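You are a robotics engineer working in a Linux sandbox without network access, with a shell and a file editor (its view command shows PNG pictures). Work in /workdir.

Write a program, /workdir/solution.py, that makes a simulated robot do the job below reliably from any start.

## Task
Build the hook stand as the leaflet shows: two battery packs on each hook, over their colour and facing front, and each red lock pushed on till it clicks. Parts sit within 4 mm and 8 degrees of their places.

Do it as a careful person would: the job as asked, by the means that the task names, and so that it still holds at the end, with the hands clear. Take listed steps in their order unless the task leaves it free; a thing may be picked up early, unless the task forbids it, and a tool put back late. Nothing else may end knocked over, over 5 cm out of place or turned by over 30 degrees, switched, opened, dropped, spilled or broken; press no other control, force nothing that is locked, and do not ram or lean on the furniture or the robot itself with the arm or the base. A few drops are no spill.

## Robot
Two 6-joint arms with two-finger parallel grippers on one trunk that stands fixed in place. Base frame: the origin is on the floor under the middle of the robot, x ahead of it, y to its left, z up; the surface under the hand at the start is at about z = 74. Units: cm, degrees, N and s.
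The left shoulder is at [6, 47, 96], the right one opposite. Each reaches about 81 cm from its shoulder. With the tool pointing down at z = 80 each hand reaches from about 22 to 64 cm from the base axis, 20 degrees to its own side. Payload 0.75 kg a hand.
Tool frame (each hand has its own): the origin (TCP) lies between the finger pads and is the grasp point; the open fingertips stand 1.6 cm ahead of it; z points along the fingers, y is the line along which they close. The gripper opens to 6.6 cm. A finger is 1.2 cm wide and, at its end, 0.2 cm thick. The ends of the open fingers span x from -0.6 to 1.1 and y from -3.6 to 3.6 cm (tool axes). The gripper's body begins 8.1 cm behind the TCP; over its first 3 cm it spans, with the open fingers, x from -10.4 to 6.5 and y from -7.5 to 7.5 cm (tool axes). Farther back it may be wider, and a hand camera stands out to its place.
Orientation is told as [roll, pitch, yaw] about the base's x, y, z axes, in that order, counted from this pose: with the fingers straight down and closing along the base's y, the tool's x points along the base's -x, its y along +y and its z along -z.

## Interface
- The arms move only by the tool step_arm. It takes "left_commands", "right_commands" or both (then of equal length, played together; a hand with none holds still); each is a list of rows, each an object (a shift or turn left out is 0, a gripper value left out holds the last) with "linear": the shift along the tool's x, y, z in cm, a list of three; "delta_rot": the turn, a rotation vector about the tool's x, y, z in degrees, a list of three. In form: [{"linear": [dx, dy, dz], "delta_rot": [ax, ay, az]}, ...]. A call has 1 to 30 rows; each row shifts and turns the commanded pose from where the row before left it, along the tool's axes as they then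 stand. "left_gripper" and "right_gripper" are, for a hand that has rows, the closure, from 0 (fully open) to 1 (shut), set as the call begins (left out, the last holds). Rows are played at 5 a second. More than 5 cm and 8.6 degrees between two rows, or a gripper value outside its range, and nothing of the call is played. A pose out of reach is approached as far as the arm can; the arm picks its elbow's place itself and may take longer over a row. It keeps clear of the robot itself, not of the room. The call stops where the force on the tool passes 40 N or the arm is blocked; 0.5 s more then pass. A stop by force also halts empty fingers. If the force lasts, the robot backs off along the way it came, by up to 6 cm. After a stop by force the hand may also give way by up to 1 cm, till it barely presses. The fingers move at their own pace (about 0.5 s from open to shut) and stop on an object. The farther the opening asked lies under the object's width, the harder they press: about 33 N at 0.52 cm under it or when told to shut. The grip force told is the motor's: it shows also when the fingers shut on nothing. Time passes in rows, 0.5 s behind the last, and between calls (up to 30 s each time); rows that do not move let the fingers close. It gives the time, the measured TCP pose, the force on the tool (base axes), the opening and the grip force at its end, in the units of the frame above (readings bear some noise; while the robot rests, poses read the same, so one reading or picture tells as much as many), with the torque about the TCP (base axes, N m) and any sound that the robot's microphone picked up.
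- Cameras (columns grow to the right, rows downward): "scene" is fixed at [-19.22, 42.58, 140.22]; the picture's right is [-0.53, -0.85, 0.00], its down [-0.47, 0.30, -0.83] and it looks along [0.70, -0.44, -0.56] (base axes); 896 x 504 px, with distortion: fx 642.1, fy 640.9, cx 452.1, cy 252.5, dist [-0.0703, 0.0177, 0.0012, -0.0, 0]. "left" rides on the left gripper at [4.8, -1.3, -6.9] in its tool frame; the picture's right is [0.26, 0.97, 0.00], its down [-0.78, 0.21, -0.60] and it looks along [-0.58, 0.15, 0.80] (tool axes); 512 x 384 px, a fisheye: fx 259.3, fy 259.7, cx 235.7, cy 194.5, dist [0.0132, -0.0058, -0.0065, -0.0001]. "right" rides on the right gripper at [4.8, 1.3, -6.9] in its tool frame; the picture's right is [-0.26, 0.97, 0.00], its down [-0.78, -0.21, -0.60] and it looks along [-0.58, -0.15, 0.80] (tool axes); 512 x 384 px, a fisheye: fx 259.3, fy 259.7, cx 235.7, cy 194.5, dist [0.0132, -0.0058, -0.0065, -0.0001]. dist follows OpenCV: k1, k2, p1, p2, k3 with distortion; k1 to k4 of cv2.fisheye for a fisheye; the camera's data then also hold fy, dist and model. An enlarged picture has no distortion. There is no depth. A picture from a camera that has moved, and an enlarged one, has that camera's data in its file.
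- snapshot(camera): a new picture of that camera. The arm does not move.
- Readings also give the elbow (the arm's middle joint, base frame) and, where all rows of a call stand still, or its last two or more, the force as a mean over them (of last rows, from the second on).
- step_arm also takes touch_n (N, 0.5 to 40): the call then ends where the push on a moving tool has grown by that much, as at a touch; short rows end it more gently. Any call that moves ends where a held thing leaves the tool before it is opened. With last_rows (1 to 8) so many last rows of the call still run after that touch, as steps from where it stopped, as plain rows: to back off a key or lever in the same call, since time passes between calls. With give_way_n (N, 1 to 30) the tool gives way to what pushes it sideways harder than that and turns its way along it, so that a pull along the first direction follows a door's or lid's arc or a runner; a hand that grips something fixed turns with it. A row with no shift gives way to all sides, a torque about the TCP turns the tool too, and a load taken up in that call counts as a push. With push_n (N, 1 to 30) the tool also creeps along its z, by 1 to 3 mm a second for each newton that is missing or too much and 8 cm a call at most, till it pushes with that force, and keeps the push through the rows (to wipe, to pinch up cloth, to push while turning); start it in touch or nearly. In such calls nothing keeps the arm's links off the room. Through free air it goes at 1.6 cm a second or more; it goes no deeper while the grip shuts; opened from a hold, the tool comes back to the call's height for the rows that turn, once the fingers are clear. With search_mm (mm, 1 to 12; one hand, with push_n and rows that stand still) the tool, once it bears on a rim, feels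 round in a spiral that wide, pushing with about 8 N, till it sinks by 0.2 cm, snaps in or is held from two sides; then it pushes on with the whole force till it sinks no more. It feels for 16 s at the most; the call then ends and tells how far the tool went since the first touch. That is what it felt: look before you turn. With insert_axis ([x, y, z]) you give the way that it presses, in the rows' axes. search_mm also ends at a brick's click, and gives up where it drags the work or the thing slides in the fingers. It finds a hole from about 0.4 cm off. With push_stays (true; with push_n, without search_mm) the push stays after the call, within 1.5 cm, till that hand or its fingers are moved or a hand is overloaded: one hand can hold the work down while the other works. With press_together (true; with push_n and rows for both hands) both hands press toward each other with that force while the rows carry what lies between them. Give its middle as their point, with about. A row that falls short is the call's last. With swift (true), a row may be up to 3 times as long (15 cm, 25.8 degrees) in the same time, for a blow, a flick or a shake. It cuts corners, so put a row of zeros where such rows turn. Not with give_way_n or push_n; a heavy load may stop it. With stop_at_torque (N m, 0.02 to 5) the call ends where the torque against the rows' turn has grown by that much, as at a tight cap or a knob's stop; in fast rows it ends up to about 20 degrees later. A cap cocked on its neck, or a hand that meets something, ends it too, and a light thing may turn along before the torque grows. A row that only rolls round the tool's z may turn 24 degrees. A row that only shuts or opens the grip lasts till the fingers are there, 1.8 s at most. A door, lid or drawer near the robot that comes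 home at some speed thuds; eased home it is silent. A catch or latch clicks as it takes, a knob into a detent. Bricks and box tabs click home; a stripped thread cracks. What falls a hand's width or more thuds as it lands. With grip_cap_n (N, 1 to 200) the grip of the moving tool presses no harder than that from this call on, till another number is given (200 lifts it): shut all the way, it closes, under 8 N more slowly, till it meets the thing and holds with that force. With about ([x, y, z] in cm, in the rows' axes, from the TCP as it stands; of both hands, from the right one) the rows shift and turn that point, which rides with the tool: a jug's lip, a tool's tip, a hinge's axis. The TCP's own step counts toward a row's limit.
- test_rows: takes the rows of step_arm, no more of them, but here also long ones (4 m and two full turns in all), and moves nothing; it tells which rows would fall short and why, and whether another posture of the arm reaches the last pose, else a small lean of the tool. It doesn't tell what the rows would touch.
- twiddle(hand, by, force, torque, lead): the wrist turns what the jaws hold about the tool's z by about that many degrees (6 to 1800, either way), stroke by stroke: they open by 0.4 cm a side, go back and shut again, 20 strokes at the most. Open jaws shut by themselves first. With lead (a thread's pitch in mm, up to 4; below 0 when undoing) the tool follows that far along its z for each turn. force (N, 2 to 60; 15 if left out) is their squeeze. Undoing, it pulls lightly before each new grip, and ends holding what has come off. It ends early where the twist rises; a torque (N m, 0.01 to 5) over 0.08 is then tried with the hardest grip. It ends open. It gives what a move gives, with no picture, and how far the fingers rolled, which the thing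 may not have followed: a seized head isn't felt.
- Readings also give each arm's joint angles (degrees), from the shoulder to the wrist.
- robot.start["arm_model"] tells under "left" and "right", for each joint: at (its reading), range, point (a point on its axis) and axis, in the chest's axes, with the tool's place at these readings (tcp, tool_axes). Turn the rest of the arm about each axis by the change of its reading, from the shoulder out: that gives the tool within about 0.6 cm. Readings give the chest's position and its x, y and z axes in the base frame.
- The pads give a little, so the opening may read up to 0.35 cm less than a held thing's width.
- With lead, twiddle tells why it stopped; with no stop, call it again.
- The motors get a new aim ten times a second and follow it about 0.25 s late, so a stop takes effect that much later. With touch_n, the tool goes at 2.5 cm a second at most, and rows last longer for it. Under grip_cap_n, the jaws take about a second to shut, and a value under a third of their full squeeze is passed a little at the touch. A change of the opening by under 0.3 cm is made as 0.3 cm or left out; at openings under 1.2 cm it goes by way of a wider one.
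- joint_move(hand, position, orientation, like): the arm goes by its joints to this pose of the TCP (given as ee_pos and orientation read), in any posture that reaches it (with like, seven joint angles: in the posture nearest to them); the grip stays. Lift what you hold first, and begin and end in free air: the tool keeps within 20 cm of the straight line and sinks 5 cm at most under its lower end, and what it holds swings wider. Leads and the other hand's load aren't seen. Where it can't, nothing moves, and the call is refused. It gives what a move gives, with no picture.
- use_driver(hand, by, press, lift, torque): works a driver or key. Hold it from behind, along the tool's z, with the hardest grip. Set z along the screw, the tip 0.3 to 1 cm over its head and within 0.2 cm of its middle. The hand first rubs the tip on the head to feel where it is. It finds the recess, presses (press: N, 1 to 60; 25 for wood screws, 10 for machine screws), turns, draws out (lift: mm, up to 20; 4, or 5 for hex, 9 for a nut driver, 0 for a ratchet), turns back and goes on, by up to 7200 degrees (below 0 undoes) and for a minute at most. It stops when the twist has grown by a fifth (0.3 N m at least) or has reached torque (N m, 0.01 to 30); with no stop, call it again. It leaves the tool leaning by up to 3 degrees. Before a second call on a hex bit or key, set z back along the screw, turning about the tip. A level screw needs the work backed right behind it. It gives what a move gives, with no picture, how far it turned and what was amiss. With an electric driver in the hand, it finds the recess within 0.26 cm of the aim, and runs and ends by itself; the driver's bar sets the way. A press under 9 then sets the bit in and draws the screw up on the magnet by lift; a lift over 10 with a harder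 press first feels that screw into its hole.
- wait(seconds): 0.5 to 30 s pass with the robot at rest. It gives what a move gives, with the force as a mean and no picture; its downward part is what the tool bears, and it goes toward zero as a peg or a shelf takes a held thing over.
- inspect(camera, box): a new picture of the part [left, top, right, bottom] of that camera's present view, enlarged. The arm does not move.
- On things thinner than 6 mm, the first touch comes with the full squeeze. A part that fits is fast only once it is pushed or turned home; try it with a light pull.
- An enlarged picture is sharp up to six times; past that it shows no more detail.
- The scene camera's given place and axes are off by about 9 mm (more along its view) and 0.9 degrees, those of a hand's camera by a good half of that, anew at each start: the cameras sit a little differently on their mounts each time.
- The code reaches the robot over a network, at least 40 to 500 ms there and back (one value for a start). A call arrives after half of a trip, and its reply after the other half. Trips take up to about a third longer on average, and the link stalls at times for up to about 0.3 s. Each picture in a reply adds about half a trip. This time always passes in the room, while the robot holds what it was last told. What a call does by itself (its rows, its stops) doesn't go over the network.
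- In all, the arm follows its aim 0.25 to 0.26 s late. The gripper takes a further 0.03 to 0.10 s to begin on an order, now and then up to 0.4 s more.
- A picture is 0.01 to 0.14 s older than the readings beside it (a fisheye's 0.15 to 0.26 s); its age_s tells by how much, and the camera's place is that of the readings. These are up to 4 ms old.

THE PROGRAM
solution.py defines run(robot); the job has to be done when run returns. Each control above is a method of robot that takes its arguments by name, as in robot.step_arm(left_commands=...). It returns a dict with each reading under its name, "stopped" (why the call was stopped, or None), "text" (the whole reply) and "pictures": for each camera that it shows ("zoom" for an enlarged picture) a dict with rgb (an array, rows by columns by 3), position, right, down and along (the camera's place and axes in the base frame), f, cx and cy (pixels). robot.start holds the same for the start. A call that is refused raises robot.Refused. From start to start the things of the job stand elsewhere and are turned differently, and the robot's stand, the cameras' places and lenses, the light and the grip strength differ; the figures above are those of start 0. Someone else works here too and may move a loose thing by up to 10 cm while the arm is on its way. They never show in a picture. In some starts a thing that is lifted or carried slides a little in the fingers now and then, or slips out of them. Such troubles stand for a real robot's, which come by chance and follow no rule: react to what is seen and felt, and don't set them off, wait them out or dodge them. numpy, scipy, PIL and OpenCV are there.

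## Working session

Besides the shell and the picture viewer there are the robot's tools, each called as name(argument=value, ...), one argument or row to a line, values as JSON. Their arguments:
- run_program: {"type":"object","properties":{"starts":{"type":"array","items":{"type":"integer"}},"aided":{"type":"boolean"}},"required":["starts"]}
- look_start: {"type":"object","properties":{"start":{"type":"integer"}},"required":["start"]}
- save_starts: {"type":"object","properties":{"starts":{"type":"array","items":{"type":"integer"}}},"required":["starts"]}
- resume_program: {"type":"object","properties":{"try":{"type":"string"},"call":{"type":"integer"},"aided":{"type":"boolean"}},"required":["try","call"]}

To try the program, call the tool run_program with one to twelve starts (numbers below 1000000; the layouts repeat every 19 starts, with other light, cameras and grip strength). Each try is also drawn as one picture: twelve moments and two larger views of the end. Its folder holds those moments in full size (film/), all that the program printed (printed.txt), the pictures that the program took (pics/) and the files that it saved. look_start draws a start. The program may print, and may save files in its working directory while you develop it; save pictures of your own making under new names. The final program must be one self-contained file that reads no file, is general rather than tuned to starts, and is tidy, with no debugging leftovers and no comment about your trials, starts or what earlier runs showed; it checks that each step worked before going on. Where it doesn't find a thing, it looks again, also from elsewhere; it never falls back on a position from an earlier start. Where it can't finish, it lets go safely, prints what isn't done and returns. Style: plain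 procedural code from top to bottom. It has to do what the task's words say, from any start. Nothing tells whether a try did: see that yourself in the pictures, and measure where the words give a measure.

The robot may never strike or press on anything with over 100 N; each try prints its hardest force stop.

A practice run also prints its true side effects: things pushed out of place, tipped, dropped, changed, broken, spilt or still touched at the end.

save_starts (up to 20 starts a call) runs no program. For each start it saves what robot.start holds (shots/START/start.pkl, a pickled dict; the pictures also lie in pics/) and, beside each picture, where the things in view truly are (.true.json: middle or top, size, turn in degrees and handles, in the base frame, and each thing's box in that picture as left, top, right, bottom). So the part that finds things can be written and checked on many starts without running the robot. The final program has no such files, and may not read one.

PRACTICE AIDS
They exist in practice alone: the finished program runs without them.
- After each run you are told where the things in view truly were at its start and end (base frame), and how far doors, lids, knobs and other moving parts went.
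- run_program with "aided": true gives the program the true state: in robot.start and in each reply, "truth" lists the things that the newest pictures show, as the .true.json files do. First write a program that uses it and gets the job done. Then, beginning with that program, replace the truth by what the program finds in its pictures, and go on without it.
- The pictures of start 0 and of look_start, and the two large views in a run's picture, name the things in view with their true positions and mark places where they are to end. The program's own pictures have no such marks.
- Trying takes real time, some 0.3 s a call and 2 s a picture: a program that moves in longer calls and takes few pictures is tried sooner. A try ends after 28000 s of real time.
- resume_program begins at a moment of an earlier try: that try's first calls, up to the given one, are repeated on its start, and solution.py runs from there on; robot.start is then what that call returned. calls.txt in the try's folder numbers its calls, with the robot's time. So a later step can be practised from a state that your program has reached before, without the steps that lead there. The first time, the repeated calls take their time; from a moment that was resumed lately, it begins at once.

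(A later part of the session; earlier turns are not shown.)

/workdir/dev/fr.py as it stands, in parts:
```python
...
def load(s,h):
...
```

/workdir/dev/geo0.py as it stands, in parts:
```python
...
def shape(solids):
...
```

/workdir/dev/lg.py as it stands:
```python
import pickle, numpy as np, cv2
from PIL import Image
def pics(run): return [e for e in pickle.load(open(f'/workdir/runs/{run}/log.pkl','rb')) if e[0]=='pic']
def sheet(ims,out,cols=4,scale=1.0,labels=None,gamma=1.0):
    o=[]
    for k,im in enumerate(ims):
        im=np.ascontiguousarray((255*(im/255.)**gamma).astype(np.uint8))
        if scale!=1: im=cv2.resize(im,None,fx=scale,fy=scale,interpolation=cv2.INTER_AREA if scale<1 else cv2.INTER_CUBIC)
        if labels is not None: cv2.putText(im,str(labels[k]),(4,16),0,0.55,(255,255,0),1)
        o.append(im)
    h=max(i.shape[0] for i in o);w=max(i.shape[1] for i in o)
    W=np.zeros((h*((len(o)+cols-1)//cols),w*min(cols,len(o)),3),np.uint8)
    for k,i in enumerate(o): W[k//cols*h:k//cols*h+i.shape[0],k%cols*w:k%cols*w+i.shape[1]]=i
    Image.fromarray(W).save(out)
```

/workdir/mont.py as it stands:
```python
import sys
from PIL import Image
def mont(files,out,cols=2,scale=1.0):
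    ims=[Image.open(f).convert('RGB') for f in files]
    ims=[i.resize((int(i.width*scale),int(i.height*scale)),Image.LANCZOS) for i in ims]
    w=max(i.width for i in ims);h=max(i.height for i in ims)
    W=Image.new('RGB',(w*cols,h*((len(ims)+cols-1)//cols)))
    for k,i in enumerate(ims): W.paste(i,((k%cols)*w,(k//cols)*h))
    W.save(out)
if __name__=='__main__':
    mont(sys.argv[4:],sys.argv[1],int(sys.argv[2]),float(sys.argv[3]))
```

View /tmp/a.png

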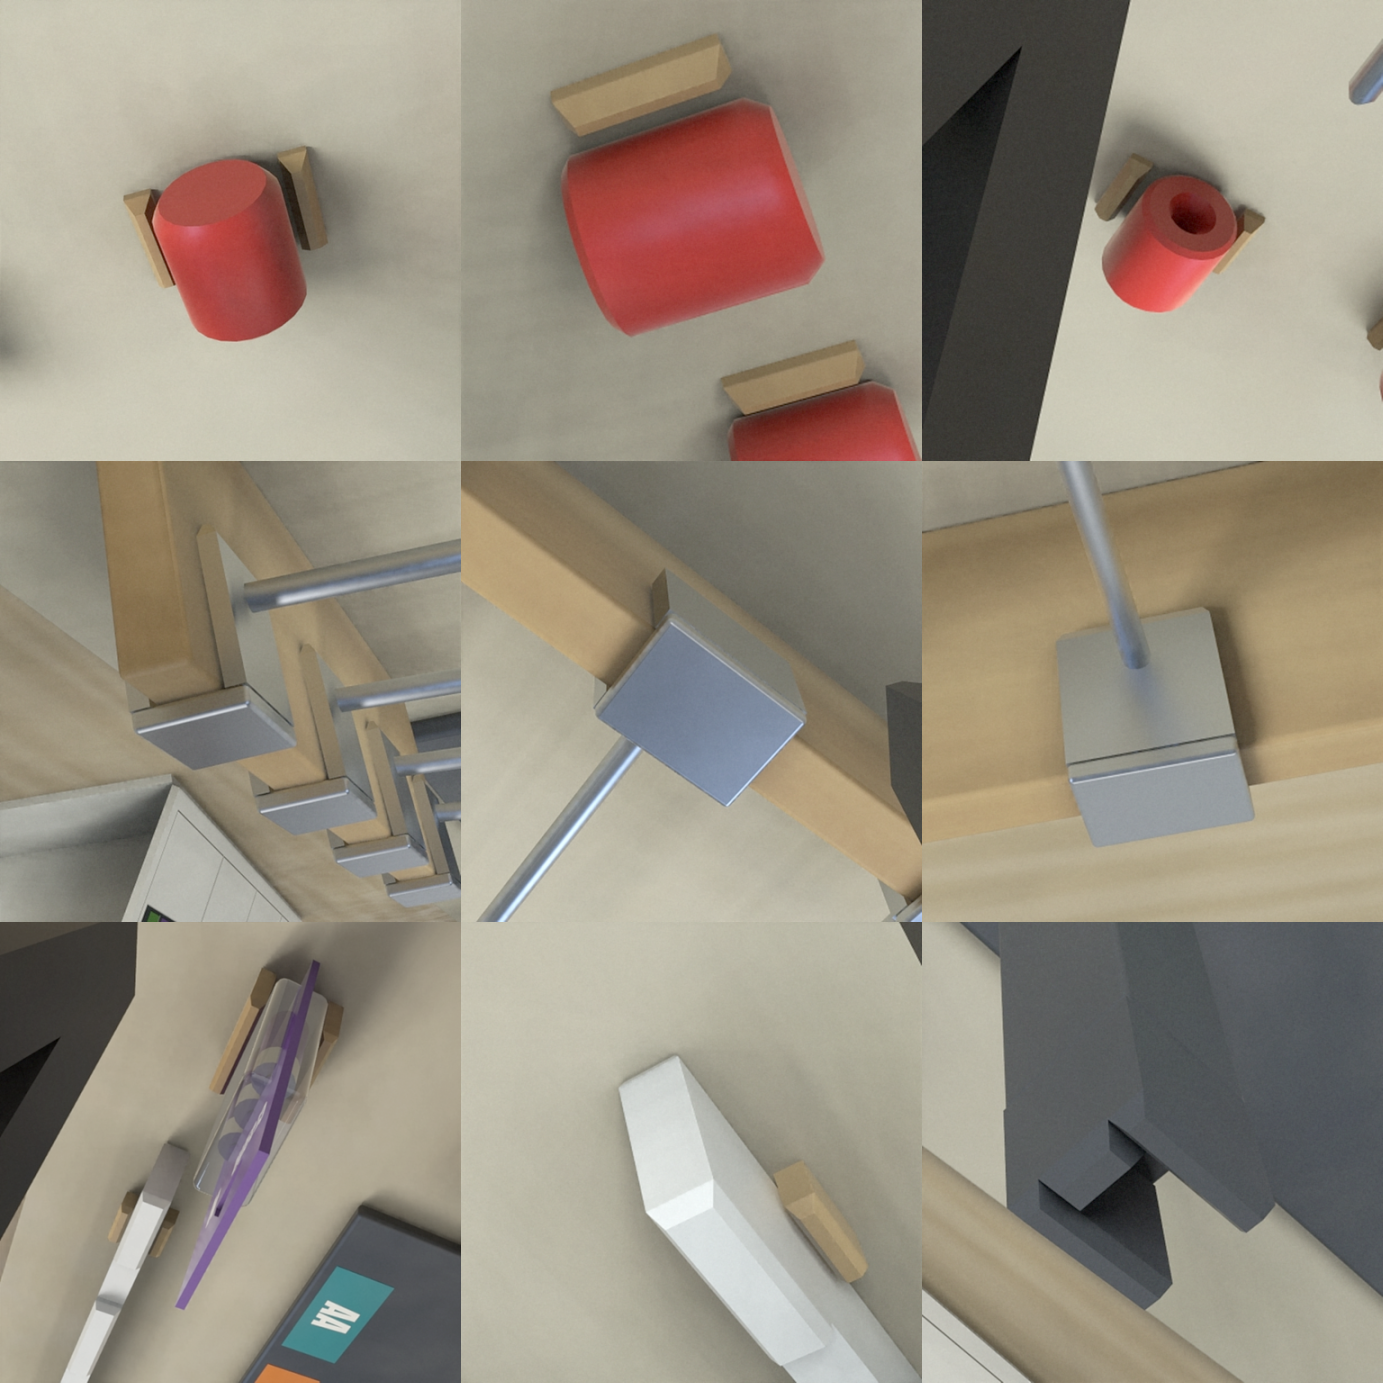

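```bash
mkdir -p /workdir/src; cd /workdir/src; cat > a_base.py <<'E'
"""Builds the hook stand: crossbar, four hooks, two rounds of packs, four locks.

The program keeps one estimate (a Kalman filter) of the arms' joint errors, the cameras' mounts and
the poses of all parts, and corrects it by fitting the parts' outlines to enlarged pictures.  Each
part is looked at, picked, passed to the other hand if need be, measured in the fingers, fitted and
checked.  Units are cm and degrees; poses are 4 x 4 matrices; a twist is a turn followed by a shift.
"""
import itertools

import cv2
import numpy as np
from numpy.linalg import inv, norm, solve
from scipy.spatial import ConvexHull
from scipy.spatial.transform import Rotation


# ---------------------------------------------------------------- poses

def pose(at=(0, 0, 0), turn=(0, 0, 0)):
    """The pose (or array of poses) with this origin and this rotation vector."""
    at, turn = np.broadcast_arrays(np.asarray(at, float), np.asarray(turn, float))
    T = np.tile(np.eye(4), at.shape[:-1] + (1, 1))
    if turn.any():
        R = Rotation.from_rotvec(np.radians(turn).reshape(-1, 3)).as_matrix()
        T[..., :3, :3] = R.reshape(at.shape[:-1] + (3, 3))
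    T[..., :3, 3] = at
    return T


def spin(axis, angle):
    """A turn (or array of turns) about the axis 'x', 'y' or 'z'."""
    i, j = {'x': (1, 2), 'y': (2, 0), 'z': (0, 1)}[axis]
    angle = np.radians(angle)
    T = np.tile(np.eye(4), np.shape(angle) + (1, 1))
    T[..., i, i] = T[..., j, j] = np.cos(angle)
    T[..., j, i] = np.sin(angle)
    T[..., i, j] = -np.sin(angle)
    return T


def twist(T):
    turn = Rotation.from_matrix(T[..., :3, :3]).as_rotvec(degrees=True)
    return np.concatenate([turn, T[..., :3, 3]], axis=-1)


def untwist(d):
    return pose(d[..., 3:], d[..., :3])


def adjoint(T):
    """Takes a small twist in the frame T into the frame that T is given in."""
    A = np.kron(np.eye(2), T[:3, :3])
    A[3:, :3] = np.radians(np.cross(T[:3, 3], T[:3, :3].T).T)
    return A


def carry(T, points):
    return points @ np.swapaxes(T[..., :3, :3], -1, -2) + T[..., None, :3, 3]


def unit(v):
    return v / (norm(v, axis=-1, keepdims=True) + 1e-12)


def blend(A, B, step=2.5, angle=5.0):
    """Poses on the straight way from A (left out) to B."""
    d = twist(inv(A) @ B)
    n = int(max(norm(d[3:]) / step, norm(d[:3]) / angle)) + 1
    return A @ untwist(np.outer(np.arange(1, n + 1) / n, d))


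# ---------------------------------------------------------------- the arms

SIDE = {'left': 1, 'right': -1}
OTHER = {'left': 'right', 'right': 'left'}
SHOULDER = np.array([6.0, 47.0, 96.0])
UPPER_ARM, FOREARM, HAND, ELBOW_BEND = 30.58, 30.0, 19.98, 11.25
LOWEST = np.array([-60, -70, 23, -172, 10, -172])
HIGHEST = np.array([100, 68, 160, 172, 112, 172])
REST = np.array([5.0, -25, 120, 0, 70, 0])
TOOL_DOWN = np.diag([-1.0, 1, -1])
FULL_OPENING = 6.6


def arm_frames(hand, q):
    """Shoulder, elbow and tool poses for the six joint angles q (or an array of them)."""
    s = SIDE[hand]
    shoulder = pose(SHOULDER * [1, s, 1]) @ spin('z', -s * q[..., 0]) @ spin('y', q[..., 1] + ELBOW_BEND)
    elbow = shoulder @ pose((0, 0, UPPER_ARM)) @ spin('y', q[..., 2] - ELBOW_BEND)
    wrist = spin('z', -s * q[..., 3]) @ spin('y', q[..., 4]) @ spin('z', -s * q[..., 5])
    return shoulder, elbow, elbow @ pose((0, 0, FOREARM)) @ wrist @ pose((0, 0, HAND))


def forward(hand, q):
    return arm_frames(hand, q)[2]


def inverse(hand, T):
    """Joint angles for the tool pose T; out of reach, the elbow comes out straight."""
    s = SIDE[hand]
    x, y, z = np.moveaxis(T[..., :3, 3] - HAND * T[..., :3, 2] - SHOULDER * [1, s, 1], -1, 0)
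    cosine = (x * x + y * y + z * z - UPPER_ARM ** 2 - FOREARM ** 2) / (2 * UPPER_ARM * FOREARM)
    bend = np.arccos(np.clip(cosine, -1, 1))
    lean = np.arctan2(np.hypot(x, y), z) - np.arctan2(FOREARM * np.sin(bend), UPPER_ARM + FOREARM * np.cos(bend))
    waist = np.arctan2(y, x)
    M = spin('y', -np.degrees(lean + bend)) @ spin('z', -np.degrees(waist)) @ T
    q = [-s * waist, lean, bend, -s * np.arctan2(M[..., 1, 2], M[..., 0, 2]),
         np.arccos(np.clip(M[..., 2, 2], -1, 1)), -s * np.arctan2(M[..., 2, 1], -M[..., 2, 0])]
    return np.degrees(np.stack(q, -1)) + [0, -ELBOW_BEND, ELBOW_BEND, 0, 0, 0]


def screws(hand, q):
    """The tool's twist, in its own frame, for one degree of each joint (a column each)."""
    return twist(inv(forward(hand, q)) @ forward(hand, q + np.eye(6) * 0.01)).T / 0.01


def gravity_torque(hand, q):
    """The arm's own weight on each joint, in N m."""
    _, elbow, tool = arm_frames(hand, q + np.vstack([np.zeros(6), np.eye(6) * 0.01]))
    energy = 0.0981 * (0.75 * elbow[:, 2, 3] + (0.35 * tool @ [0, 0, -HAND, 1] + 0.9 * tool @ [-1.5, 0, -11.5, 1])[:, 2])
    return (energy[0] - energy[1:]) / np.radians(0.01)


# ---------------------------------------------------------------- shapes, made of convex solids

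COLOURS = {
    'vague': (0.4, 0.4, 0.4), 'table': (0.62, 0.50, 0.33), 'board': (0.62, 0.60, 0.52), 'wood': (0.55, 0.40, 0.22),
    'dark': (0.20, 0.21, 0.23), 'black': (0.10, 0.10, 0.10), 'white': (0.72, 0.74, 0.75), 'steel': (0.45, 0.47, 0.52),
    'red': (0.65, 0.12, 0.12), 'teal': (0.15, 0.42, 0.47), 'orange': (0.75, 0.35, 0.12),
    'purple': (0.35, 0.18, 0.52), 'green': (0.28, 0.52, 0.16)}
MATERIALS = list(COLOURS)
VAGUE, TABLE = 0, 1     # these two hide and obstruct, but their edges are not used
MOST_PLANES = 14


def span(half, middle=0.0):
    return middle - half, middle + half


def box(x, y, z):
    return np.array(list(itertools.product(*map(np.atleast_1d, (x, y, z)))), float)


def capped(x, y, z, cx, cy, cz):
    """A box with its top edges chamfered."""
    return np.vstack([box(x, y, (z[0], z[1] - cz)), box((x[0] + cx, x[1] - cx), (y[0] + cy, y[1] - cy), z[1])])


def lathe(rings, sides):
    """A round solid along x, from (x, radius) pairs."""
    a = np.arange(sides) * 2 * np.pi / sides
    return np.vstack([np.c_[np.full(sides, x), r * np.cos(a), r * np.sin(a)] for x, r in rings])


def make_shape(solids, spacing=0.5):
    """Edges (for outlines), planes (for rays and clearances) and sample points of (material, corners) solids."""
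    edges, planes, points = [], [], []
    for k, (_, corners) in enumerate(solids):
        hull = ConvexHull(corners)
        faces, face_of = np.unique(hull.equations.round(6), axis=0, return_inverse=True)
        face_of = face_of.ravel()
        for t, triangle in enumerate(hull.simplices):
            for c, neighbour in enumerate(hull.neighbors[t]):
                n1, n2 = faces[face_of[t], :3], faces[face_of[neighbour], :3]
                if face_of[t] < face_of[neighbour] and n1 @ n2 < 0.99999:
                    a, b = corners[np.delete(triangle, c)]
                    edges.append(np.r_[a, b, n1, n2, k])
                    points.append(np.linspace(a, b, int(norm(b - a) / spacing) + 2))
        if len(faces) > MOST_PLANES:
            normals = np.vstack([lathe([(0, 1)], MOST_PLANES - 2), (1, 0, 0), (-1, 0, 0)])
            faces = np.c_[normals, -(corners @ normals.T).max(0)]
        planes.append(np.resize(faces, (MOST_PLANES, 4)))
        grid = box(*[np.linspace(lo, hi, int((hi - lo) / (2 * spacing)) + 2) for lo, hi in zip(corners.min(0), corners.max(0))])
        points.append(grid[(grid @ faces[:, :3].T + faces[:, 3]).max(1) < 1e-4])
    edges, points = np.array(edges), np.vstack(points)
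    return {'a': edges[:, 0:3], 'b': edges[:, 3:6], 'n1': edges[:, 6:9], 'n2': edges[:, 9:12],
            'solid': edges[:, 12].astype(int), 'planes': np.array(planes),
            'corners': np.array([box(*zip(c.min(0), c.max(0))) for _, c in solids]),
            'material': np.array([MATERIALS.index(m) for m, _ in solids]),
            'points': points[np.unique(np.round(points / (0.6 * spacing)), axis=0, return_index=True)[1]]}


# The gripper, in the tool's frame; a finger's y counts from its pad.
FINGERTIP = [box((-0.15, 0.86), (0, 0.13), 1.6), box((-1.9, 1.81), (0.49, 2.28), -3.2),
             box((-2.8, 2.95), (0.55, 2.85), -4.6), box((-3.1, 2.95), (0.6, 2.9), -7.7)]
FINGER = {s: make_shape([(m, np.vstack(FINGERTIP[k:k + 2]) * [1, s, 1]) for k, m in enumerate(('black', 'vague', 'vague'))], 0.6)
          for s in (1, -1)}
PALM = {hand: make_shape([('vague', box((-2.6, 2.2), span(7.6), (-10.8, -7.7))),
                          ('vague', box((2.2, 6.7), span(1.1, -1.5 * s), (-9.9, -7.6))),
                          ('vague', box((-11.2, -2.6), span(2.7), (-14.6, -9.6))),
                          ('vague', box(span(3.0), span(3.0), (-23, -10.8)))], 0.9) for hand, s in SIDE.items()}
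LINK = make_shape([('vague', box(span(3.0), span(3.0), (-2, 29)))], 2.0)

# The kit.  Its frame lies on the board, x away from the robot; the leaflet gives the order of the colours.
LABELS = {'teal': 11.1, 'orange': 3.7, 'purple': -3.7, 'green': -11.1}
PACK_SLOTS = [(-18.5, 22.3, 'purple'), (-18.5, 39.5, 'orange'), (-7.5, 22.3, 'teal'), (-7.5, 39.5, 'green'),
              (-7.5, 30.9, 'purple'), (3.5, 22.3, 'green'), (3.5, 30.9, 'orange'), (3.5, 39.5, 'teal')]
RACK_PLACES = [-22.2 - 5.8 * k for k in range(4)]
BOARD_TOP = 74.8
BAR_SEAT, NOTCH_FLOOR, PEG_LEVEL, PEG_TIP = 13.6, 2.55, -1.45, -8.9
HOLE_MIDDLE, HANG_POINT = 3.38, 3.83


def kit_solids():
    solids = [('table', box((-29.3, 50), (-100, 60), (-4, -0.8))),
              ('board', box((-24.4, 9.45), span(42.95), (-0.8, 0))),
              ('wood', box(span(0.48, 3.5), (-42, -20), (0, 5.45)))]
    for s in (1, -1):
        solids += [('vague', box(span(0.3, x + s * 1.2), span(1.9, y), (0, 2))) for x, y, _ in PACK_SLOTS]
        solids += [('vague', box(span(0.8, -13.5), span(0.2, y + s * 1.15), (0, 0.3))) for y in RACK_PLACES]
        solids += [('vague', box(span(0.25, -20 + s * 0.85), span(1, y), (0, 1))) for y in (12, -12)]
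    return solids


def stand_solids():
    solids = [('dark', box((-12.43, 4.5), span(16.98), (0, 0.6)))]
    solids += [(colour, box(span(1.38, -10.67), span(2.98, y), (0.3, 0.61))) for colour, y in LABELS.items()]
    for s in (1, -1):
        post = [box(span(1), (14.6, 16.8), (0.3, BAR_SEAT)), capped(span(0.65), (16.2, 16.8), (12, 16.4), 0, 0.15, 0.2)]
        post += [capped((0.55, 1), (14.6, 16.8), (12, 16.68), 0.15, 0.15, 0.22) * [t, 1, 1] for t in (1, -1)]
        solids += [('dark', corners * [1, s, 1]) for corners in post]
    return solids


def bar_solids():
    ends = np.r_[-16.1, np.ravel([span(1.32, y) for y in sorted(LABELS.values())]), 16.1].reshape(-1, 2)
    teeth = [('white', capped(span(0.5), y, (2.2, 3.1), 0.25, 0.25, 0.25)) for y in ends]
    return [('white', box(span(0.5), span(16.1), (0, NOTCH_FLOOR)))] + teeth


def hook_solids():
    y = span(1.19)
    peg = lathe([(PEG_TIP, 0.08), (PEG_TIP + 0.3, 0.2), (-0.7, 0.2)], 12) + [0, 0, PEG_LEVEL]
    return [('steel', corners) for corners in (box((-0.86, -0.55), y, (-2.35, 0.1)), box((0.53, 0.82), y, (-1.8, 0.1)),
                                               box((-0.86, 0.82), y, (0, 0.26)), peg)]


def pack_solids(colour):
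    x = span(0.13)
    card = [box(x, span(2.8), (-4.75, 2.86)), box(x, span(2.8), (4.1, 4.75))]
    card += [np.vstack([box(x, (1.33, 2.8), 2.86), box(x, (0, 2.8), 4.1)]) * [1, s, 1] for s in (1, -1)]
    return [(colour, corners) for corners in card] + [('vague', box(span(0.85), span(2.25), (-4.3, 1.3)))]


def lock_solids():
    return [('red', lathe([(-0.98, 0.78), (-0.86, 0.9), (0.86, 0.9), (0.98, 0.78)], 20))]


def scenery(bodies):
    """The solids of (name, shape, pose) bodies as one table."""
    corners = np.vstack([carry(T, shape['corners']) for _, shape, T in bodies])
    return {'planes': np.vstack([shape['planes'] @ inv(T) for _, shape, T in bodies]),
            'low': corners.min(1), 'high': corners.max(1),
            'material': np.concatenate([shape['material'] for _, shape, _ in bodies]),
            'owner': np.concatenate([[name] * len(shape['planes']) for name, shape, _ in bodies])}


def cast(scene, eye, rays, skip=None):
    """For the rays eye + t * ray: t at the first hit and the solid hit (-1: none); skip is a solid for each ray."""
    rays = np.where(np.abs(rays) < 1e-9, 1e-9, rays)
    t0, t1 = (scene['low'] - eye) / rays[:, None], (scene['high'] - eye) / rays[:, None]
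    near = np.maximum(np.minimum(t0, t1).max(2), 0) < np.maximum(t0, t1).min(2)
    if skip is not None:
        near[np.arange(len(rays)), skip] = False
    r, s = np.nonzero(near)
    slope = np.einsum('npk,nk->np', scene['planes'][s, :, :3], rays[r])
    t = -(scene['planes'] @ np.r_[eye, 1])[s] / np.where(slope == 0, 1e-12, slope)
    enter, leave = np.where(slope < 0, t, -np.inf).max(1), np.where(slope < 0, np.inf, t).min(1)
    hits = np.full(near.shape, np.inf)
    hits[r, s] = np.where((enter > 0) & (enter < leave), enter, np.inf)
    first = hits.min(1)
    return first, np.where(np.isfinite(first), hits.argmin(1), -1)


def clearance(scene, points, margin=0.0, most=2.0):
    """For each set of points (sets x points x 3), its least distance from the scenery, less the points' margins."""
    least = np.full(len(points), most)
    margin = np.broadcast_to(margin, points.shape[1])
    far = most + margin.max()
    low, high = points.min(1)[:, None] - far, points.max(1)[:, None] + far
    near = ((low < scene['high']) & (high > scene['low'])).all(2)
    for s in np.nonzero(near.any(0))[0]:
        sets = np.nonzero(near[:, s])[0]
        inside = True
        for k in range(3):
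            inside = inside & (np.abs(points[sets, :, k] - (scene['low'][s, k] + scene['high'][s, k]) / 2)
                               < far + (scene['high'][s, k] - scene['low'][s, k]) / 2)
        i, j = np.nonzero(inside)
        gaps = (scene['planes'][s, :, :3] @ points[sets[i], j].T + scene['planes'][s, :, 3:]).max(0)
        np.minimum.at(least, sets[i], gaps - margin[j])
    return least
E
cd /workdir; cat > /tmp/t.py <<'E'
import time; t=time.time()
exec(open('src/a_base.py').read()); print(time.time()-t)
print(len(FINGER[1]['points']),len(PALM['left']['points']),len(LINK['points']))
for f in (kit_solids,stand_solids,bar_solids,hook_solids,lambda:pack_solids('teal'),lock_solids): t=time.time(); S=make_shape(f(),5 if f is kit_solids else .5); print(len(S['points']),len(S['a']),time.time()-t)
q=np.array([30,10,80,20,60,-40.]); print(inverse('right',forward('right',q)),gravity_torque('left',np.array([39.31,7.68,92.39,-6.63,72.27,40.91])))
import sys; sys.path.insert(0,'dev')
# leaflet corners from calibrated pictures
import pickle
from lg import sheet
d,groups,worlds,nominal,lens=pickle.load(open('/tmp/ba_all2.pkl','rb'))
ims=[]
for s in (0,7,15):
    g=[g for g in groups if g['world']==s and g['kind']=='scene'][0]; p=g['pics'][0]; ims.append(p['rgb']); print(s,(inv(worlds[s]['kit'])@g['cam']).round(4).tolist(),p['f'],p['cx'],p['cy'])
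sheet(ims,'/tmp/a.png',2,1)
E
python /tmp/t.py
```

```text
0.3084266185760498
188 690 129
597 372 0.014889001846313477
2930 200 0.010124444961547852
996 112 0.004764556884765625
240 96 0.003631591796875
317 60 0.0028100013732910156
99 140 0.004135847091674805
[ 30.  10.  80.  20.  60. -40.] [0.00000000e+00 5.77040506e+00 3.82349953e+00 1.62367186e-01
 1.96798339e-01 1.07832508e-05]
0 [[-0.5247, -0.4853, 0.6994, -75.1669], [-0.8513, 0.296, -0.4333, 47.1736], [0.0033, -0.8227, -0.5684, 65.5245], [0.0, 0.0, 0.0, 1.0]] 649.8997102943753 444.80088395939373 245.30040298348132
7 [[0.4762, -0.3299, 0.8151, -90.0664], [-0.8794, -0.1817, 0.4401, -37.5578], [0.0029, -0.9264, -0.3766, 45.9563], [0.0, 0.0, 0.0, 1.0]] 664.9001232300205 402.69791433590734 238.10029000291678
15 [[0.6971, -0.6542, 0.2934, -41.0976], [-0.7169, -0.6372, 0.2829, -24.2639], [0.0019, -0.4076, -0.9132, 102.3566], [0.0, 0.0, 0.0, 1.0]] 618.200032284615 380.49726644243276 254.49948032471139
```

View /tmp/a.png

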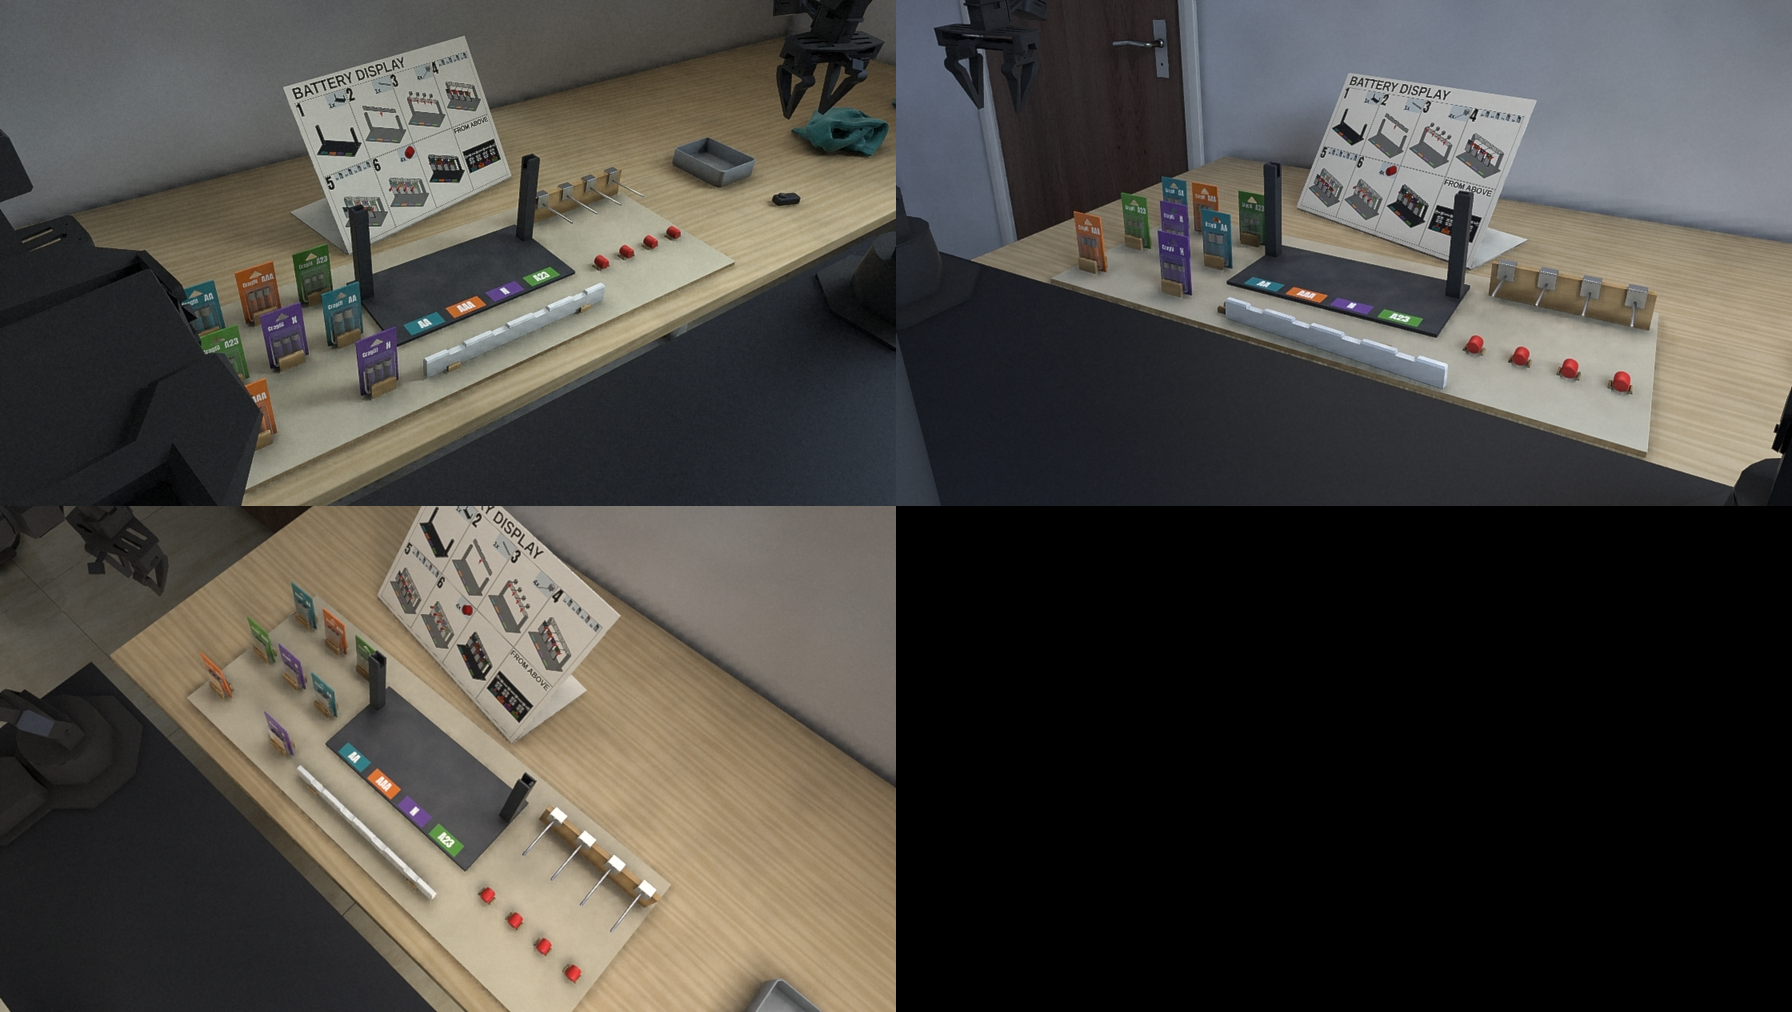

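```bash
cd /workdir; cat > /tmp/t.py <<'E'
import pickle,numpy as np
np.set_printoptions(precision=1,suppress=True)
d,groups,worlds,nominal,lens=pickle.load(open('/tmp/ba_all2.pkl','rb'))
G={s:[g for g in groups if g['world']==s and g['kind']=='scene'][0] for s in (0,7,15)}
def ray(s,u,kit=True):
    g=G[s];p=g['pics'][0];T=(np.linalg.inv(worlds[s]['kit']) if kit else np.eye(4))@g['cam']; v=T[:3,:3]@[(u[0]-p['cx'])/p['f'],(u[1]-p['cy'])/p['f'],1]; return T[:3,3],v/np.linalg.norm(v)
for n,O in dict(TL={0:(284,86),7:(451,73)},TR={0:(464,37),7:(640,100),15:(620,109)},BR={0:(511,176),7:(575,267),15:(514,235)},BL={0:(348,255),7:(401,208),15:(377,91)}).items():
    A=0;b=0
    for s,u in O.items(): o,v=ray(s,u); M=np.eye(3)-np.outer(v,v); A=A+M; b=b+M@o
    X=np.linalg.solve(A,b); print(n,X,[round(np.linalg.norm(np.cross(X-ray(s,u)[0],ray(s,u)[1])),1) for s,u in O.items()])
for s,U in {7:[(50,267),(700,468)],15:[(92,157),(400,474)],0:[(320,505),(850,262)]}.items():
    for u in U: o,v=ray(s,u,False); print(s,[ (o+v*(z-o[2])/v[2]) for z in (74,80,83,86)])
E
python /tmp/t.py; python -c "
import pickle; s=pickle.load(open('/workdir/shots/0/start.pkl','rb')); print([k for k in s]); print({k:(v if k!='rgb' else v.shape) for k,v in s['pictures']['left'].items()}); print({k:(v if k!='rgb' else v.shape) for k,v in s['pictures']['scene'].items()}); print(s['arm_model']['left'])"; grep -o '"name": "[^"]*"' shots/0/pics/*scene*.true.json | sort | uniq -c; head -c 700 shots/0/pics/*scene*.true.json
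```

```text
TL [26.4 15.4 26.9] [np.float64(0.8), np.float64(0.8)]
TR [ 22.5 -15.8  28.8] [np.float64(1.8), np.float64(4.8), np.float64(5.5)]
BR [  5.5 -14.    7.6] [np.float64(3.5), np.float64(5.1), np.float64(5.5)]
BL [ 7.4 19.3  8.6] [np.float64(5.4), np.float64(4.2), np.float64(8.7)]
7 [array([27. , 67.9, 74. ]), array([19.1, 55. , 80. ]), array([15.2, 48.5, 83. ]), array([11.3, 42.1, 86. ])]
7 [array([ 27.2, -33.6,  74. ]), array([ 19.3, -33.5,  80. ]), array([ 15.3, -33.4,  83. ]), array([ 11.4, -33.4,  86. ])]
15 [array([18.3, 67.9, 74. ]), array([17.8, 62.8, 80. ]), array([17.6, 60.3, 83. ]), array([17.3, 57.8, 86. ])]
15 [array([ 17.8, -15.9,  74. ]), array([ 17.3, -16.1,  80. ]), array([ 17.1, -16.2,  83. ]), array([ 16.9, -16.3,  86. ])]
0 [array([25.4, 31. , 74. ]), array([21.4, 32. , 80. ]), array([19.3, 32.5, 83. ]), array([17.3, 33. , 86. ])]
0 [array([ 21.2, -65.8,  74. ]), array([ 17.6, -56. ,  80. ]), array([ 15.7, -51.1,  83. ]), array([ 13.9, -46.3,  86. ])]
['stopped', 'text', 'clock', 'left_ee_pos', 'left_orientation', 'left_contact_force', 'left_moment', 'left_gripper_width', 'left_gripper_force', 'left_joint angles', 'left_elbow', 'right_ee_pos', 'right_orientation', 'right_contact_force', 'right_moment', 'right_gripper_width', 'right_gripper_force', 'right_joint angles', 'right_elbow', 'chest position', 'chest axes', 'pictures', 'arm_model']
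{'position': array([ 34.86,  20.29, 107.55]), 'right': array([-0.2547,  0.967 ,  0.0149]), 'down': array([0.7855, 0.1979, 0.5863]), 'along': array([ 0.564 ,  0.161 , -0.8099]), 'f': 259.3, 'cx': 235.7, 'cy': 194.5, 'fy': 259.7, 'dist': array([ 0.0132, -0.0058, -0.0065, -0.0001]), 'model': 'fisheye', 'age_s': 0.193, 'rgb': (384, 512, 3)}
{'position': array([-19.22,  42.58, 140.22]), 'right': array([-0.5307, -0.8476,  0.    ]), 'down': array([-0.4745,  0.2971, -0.8286]), 'along': array([ 0.7023, -0.4397, -0.5598]), 'f': 642.1, 'cx': 452.1, 'cy': 252.5, 'fy': 640.9, 'dist': array([-0.0703,  0.0177,  0.0012, -0.    ,  0.    ]), 'model': 'radial', 'age_s': 0.029, 'rgb': (504, 896, 3)}
{'at': [37.14, 13.22, 0.0, 82.97, 0.03, 85.08, 36.98], 'range': [[-175.0, 175.0], [-104.0, 70.0], [0.0, 0.0], [2.0, 178.0], [-175.0, 175.0], [-105.0, 126.0], [-175.0, 175.0]], 'point': [[6.0, 47.0, -4.8], [6.0, 47.0, 0.0], [6.0, 47.0, 0.0], [16.09, 39.36, 27.84], [31.94, 27.35, 25.68], [39.87, 21.35, 24.6], [39.68, 21.49, 14.13]], 'axis': [[0.0, 0.0, -1.0], [0.6037, 0.7972, 0.0], [0.0, 0.0, 0.0], [0.6037, 0.7972, 0.0], [-0.7926, 0.6002, 0.1079], [0.6037, 0.7972, -0.0005], [0.018, -0.013, 0.9998]], 'slides': [False, False, False, False, False, False, False], 'tcp': [39.52, 21.61, 4.63], 'tool_axes': [[-0.9999, 0.0018, 0.0172], [0.002, 0.9999, 0.013], [-0.0172, 0.013, -0.9998]]}
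      8 "name": "battery pack"
      4 "name": "display hook"
      1 "name": "notched crossbar"
      3 "name": "stop lock"
{"time_s": 0.0, "things": [{"name": "notched crossbar", "centre": [35.8, -5.0, 76.3], "size": [32.2, 1.0, 3.1], "yaw": -90.0, "tilt": 0, "foot_top_z": [74.8, 77.9], "box": [431, 289, 610, 383]}, {"name": "display hook", "centre": [55.3, -27.2, 79.5], "size": [2.4, 2.8, 9.9], "yaw": -90.0, "tilt": 87, "foot_top_z": [77.8, 81.1], "box": [542, 197, 578, 231]}, {"name": "battery pack", "centre": [59.3, 34.5, 79.5], "size": [5.6, 1.7, 9.5], "yaw": -90.0, "tilt": 0, "foot_top_z": [74.8, 84.3], "box": [186, 285, 237, 349]}, {"name": "battery pack", "centre": [48.3, 17.3, 79.5], "size": [5.6, 1.7, 9.5], "yaw": -90.0, "tilt": 0, "foot_top_z": [74.8, 84.3], "box": [330, 288, 371, 352]}, {"name": "disp
```

```bash
cd /workdir; cat >> /tmp/t.py <<'E'
print()
for n,O in dict(BR={0:(511,176),7:(575,267),15:(514,235)},BL={0:(348,255),7:(401,208),15:(377,91)}).items():
    for s,u in O.items(): o,v=ray(s,u); print(n,s,o+v*(-.8-o[2])/v[2])
E
python /tmp/t.py | tail -6; python mont.py /tmp/a.png 4 0.5 $(for s in 1 3 4 6 8 9 10 12 13 16 17 18; do ls shots/$s/pics/*scene.png; done)
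```

```text
BR 0 [ 21.2 -29.   -0.8]
BR 7 [ 13.8 -14.6  -0.8]
BR 15 [12.2 -7.3 -0.8]
BL 0 [12.7 12.7 -0.8]
BL 7 [25.7 25.4 -0.8]
BL 15 [18.1 34.1 -0.8]
```

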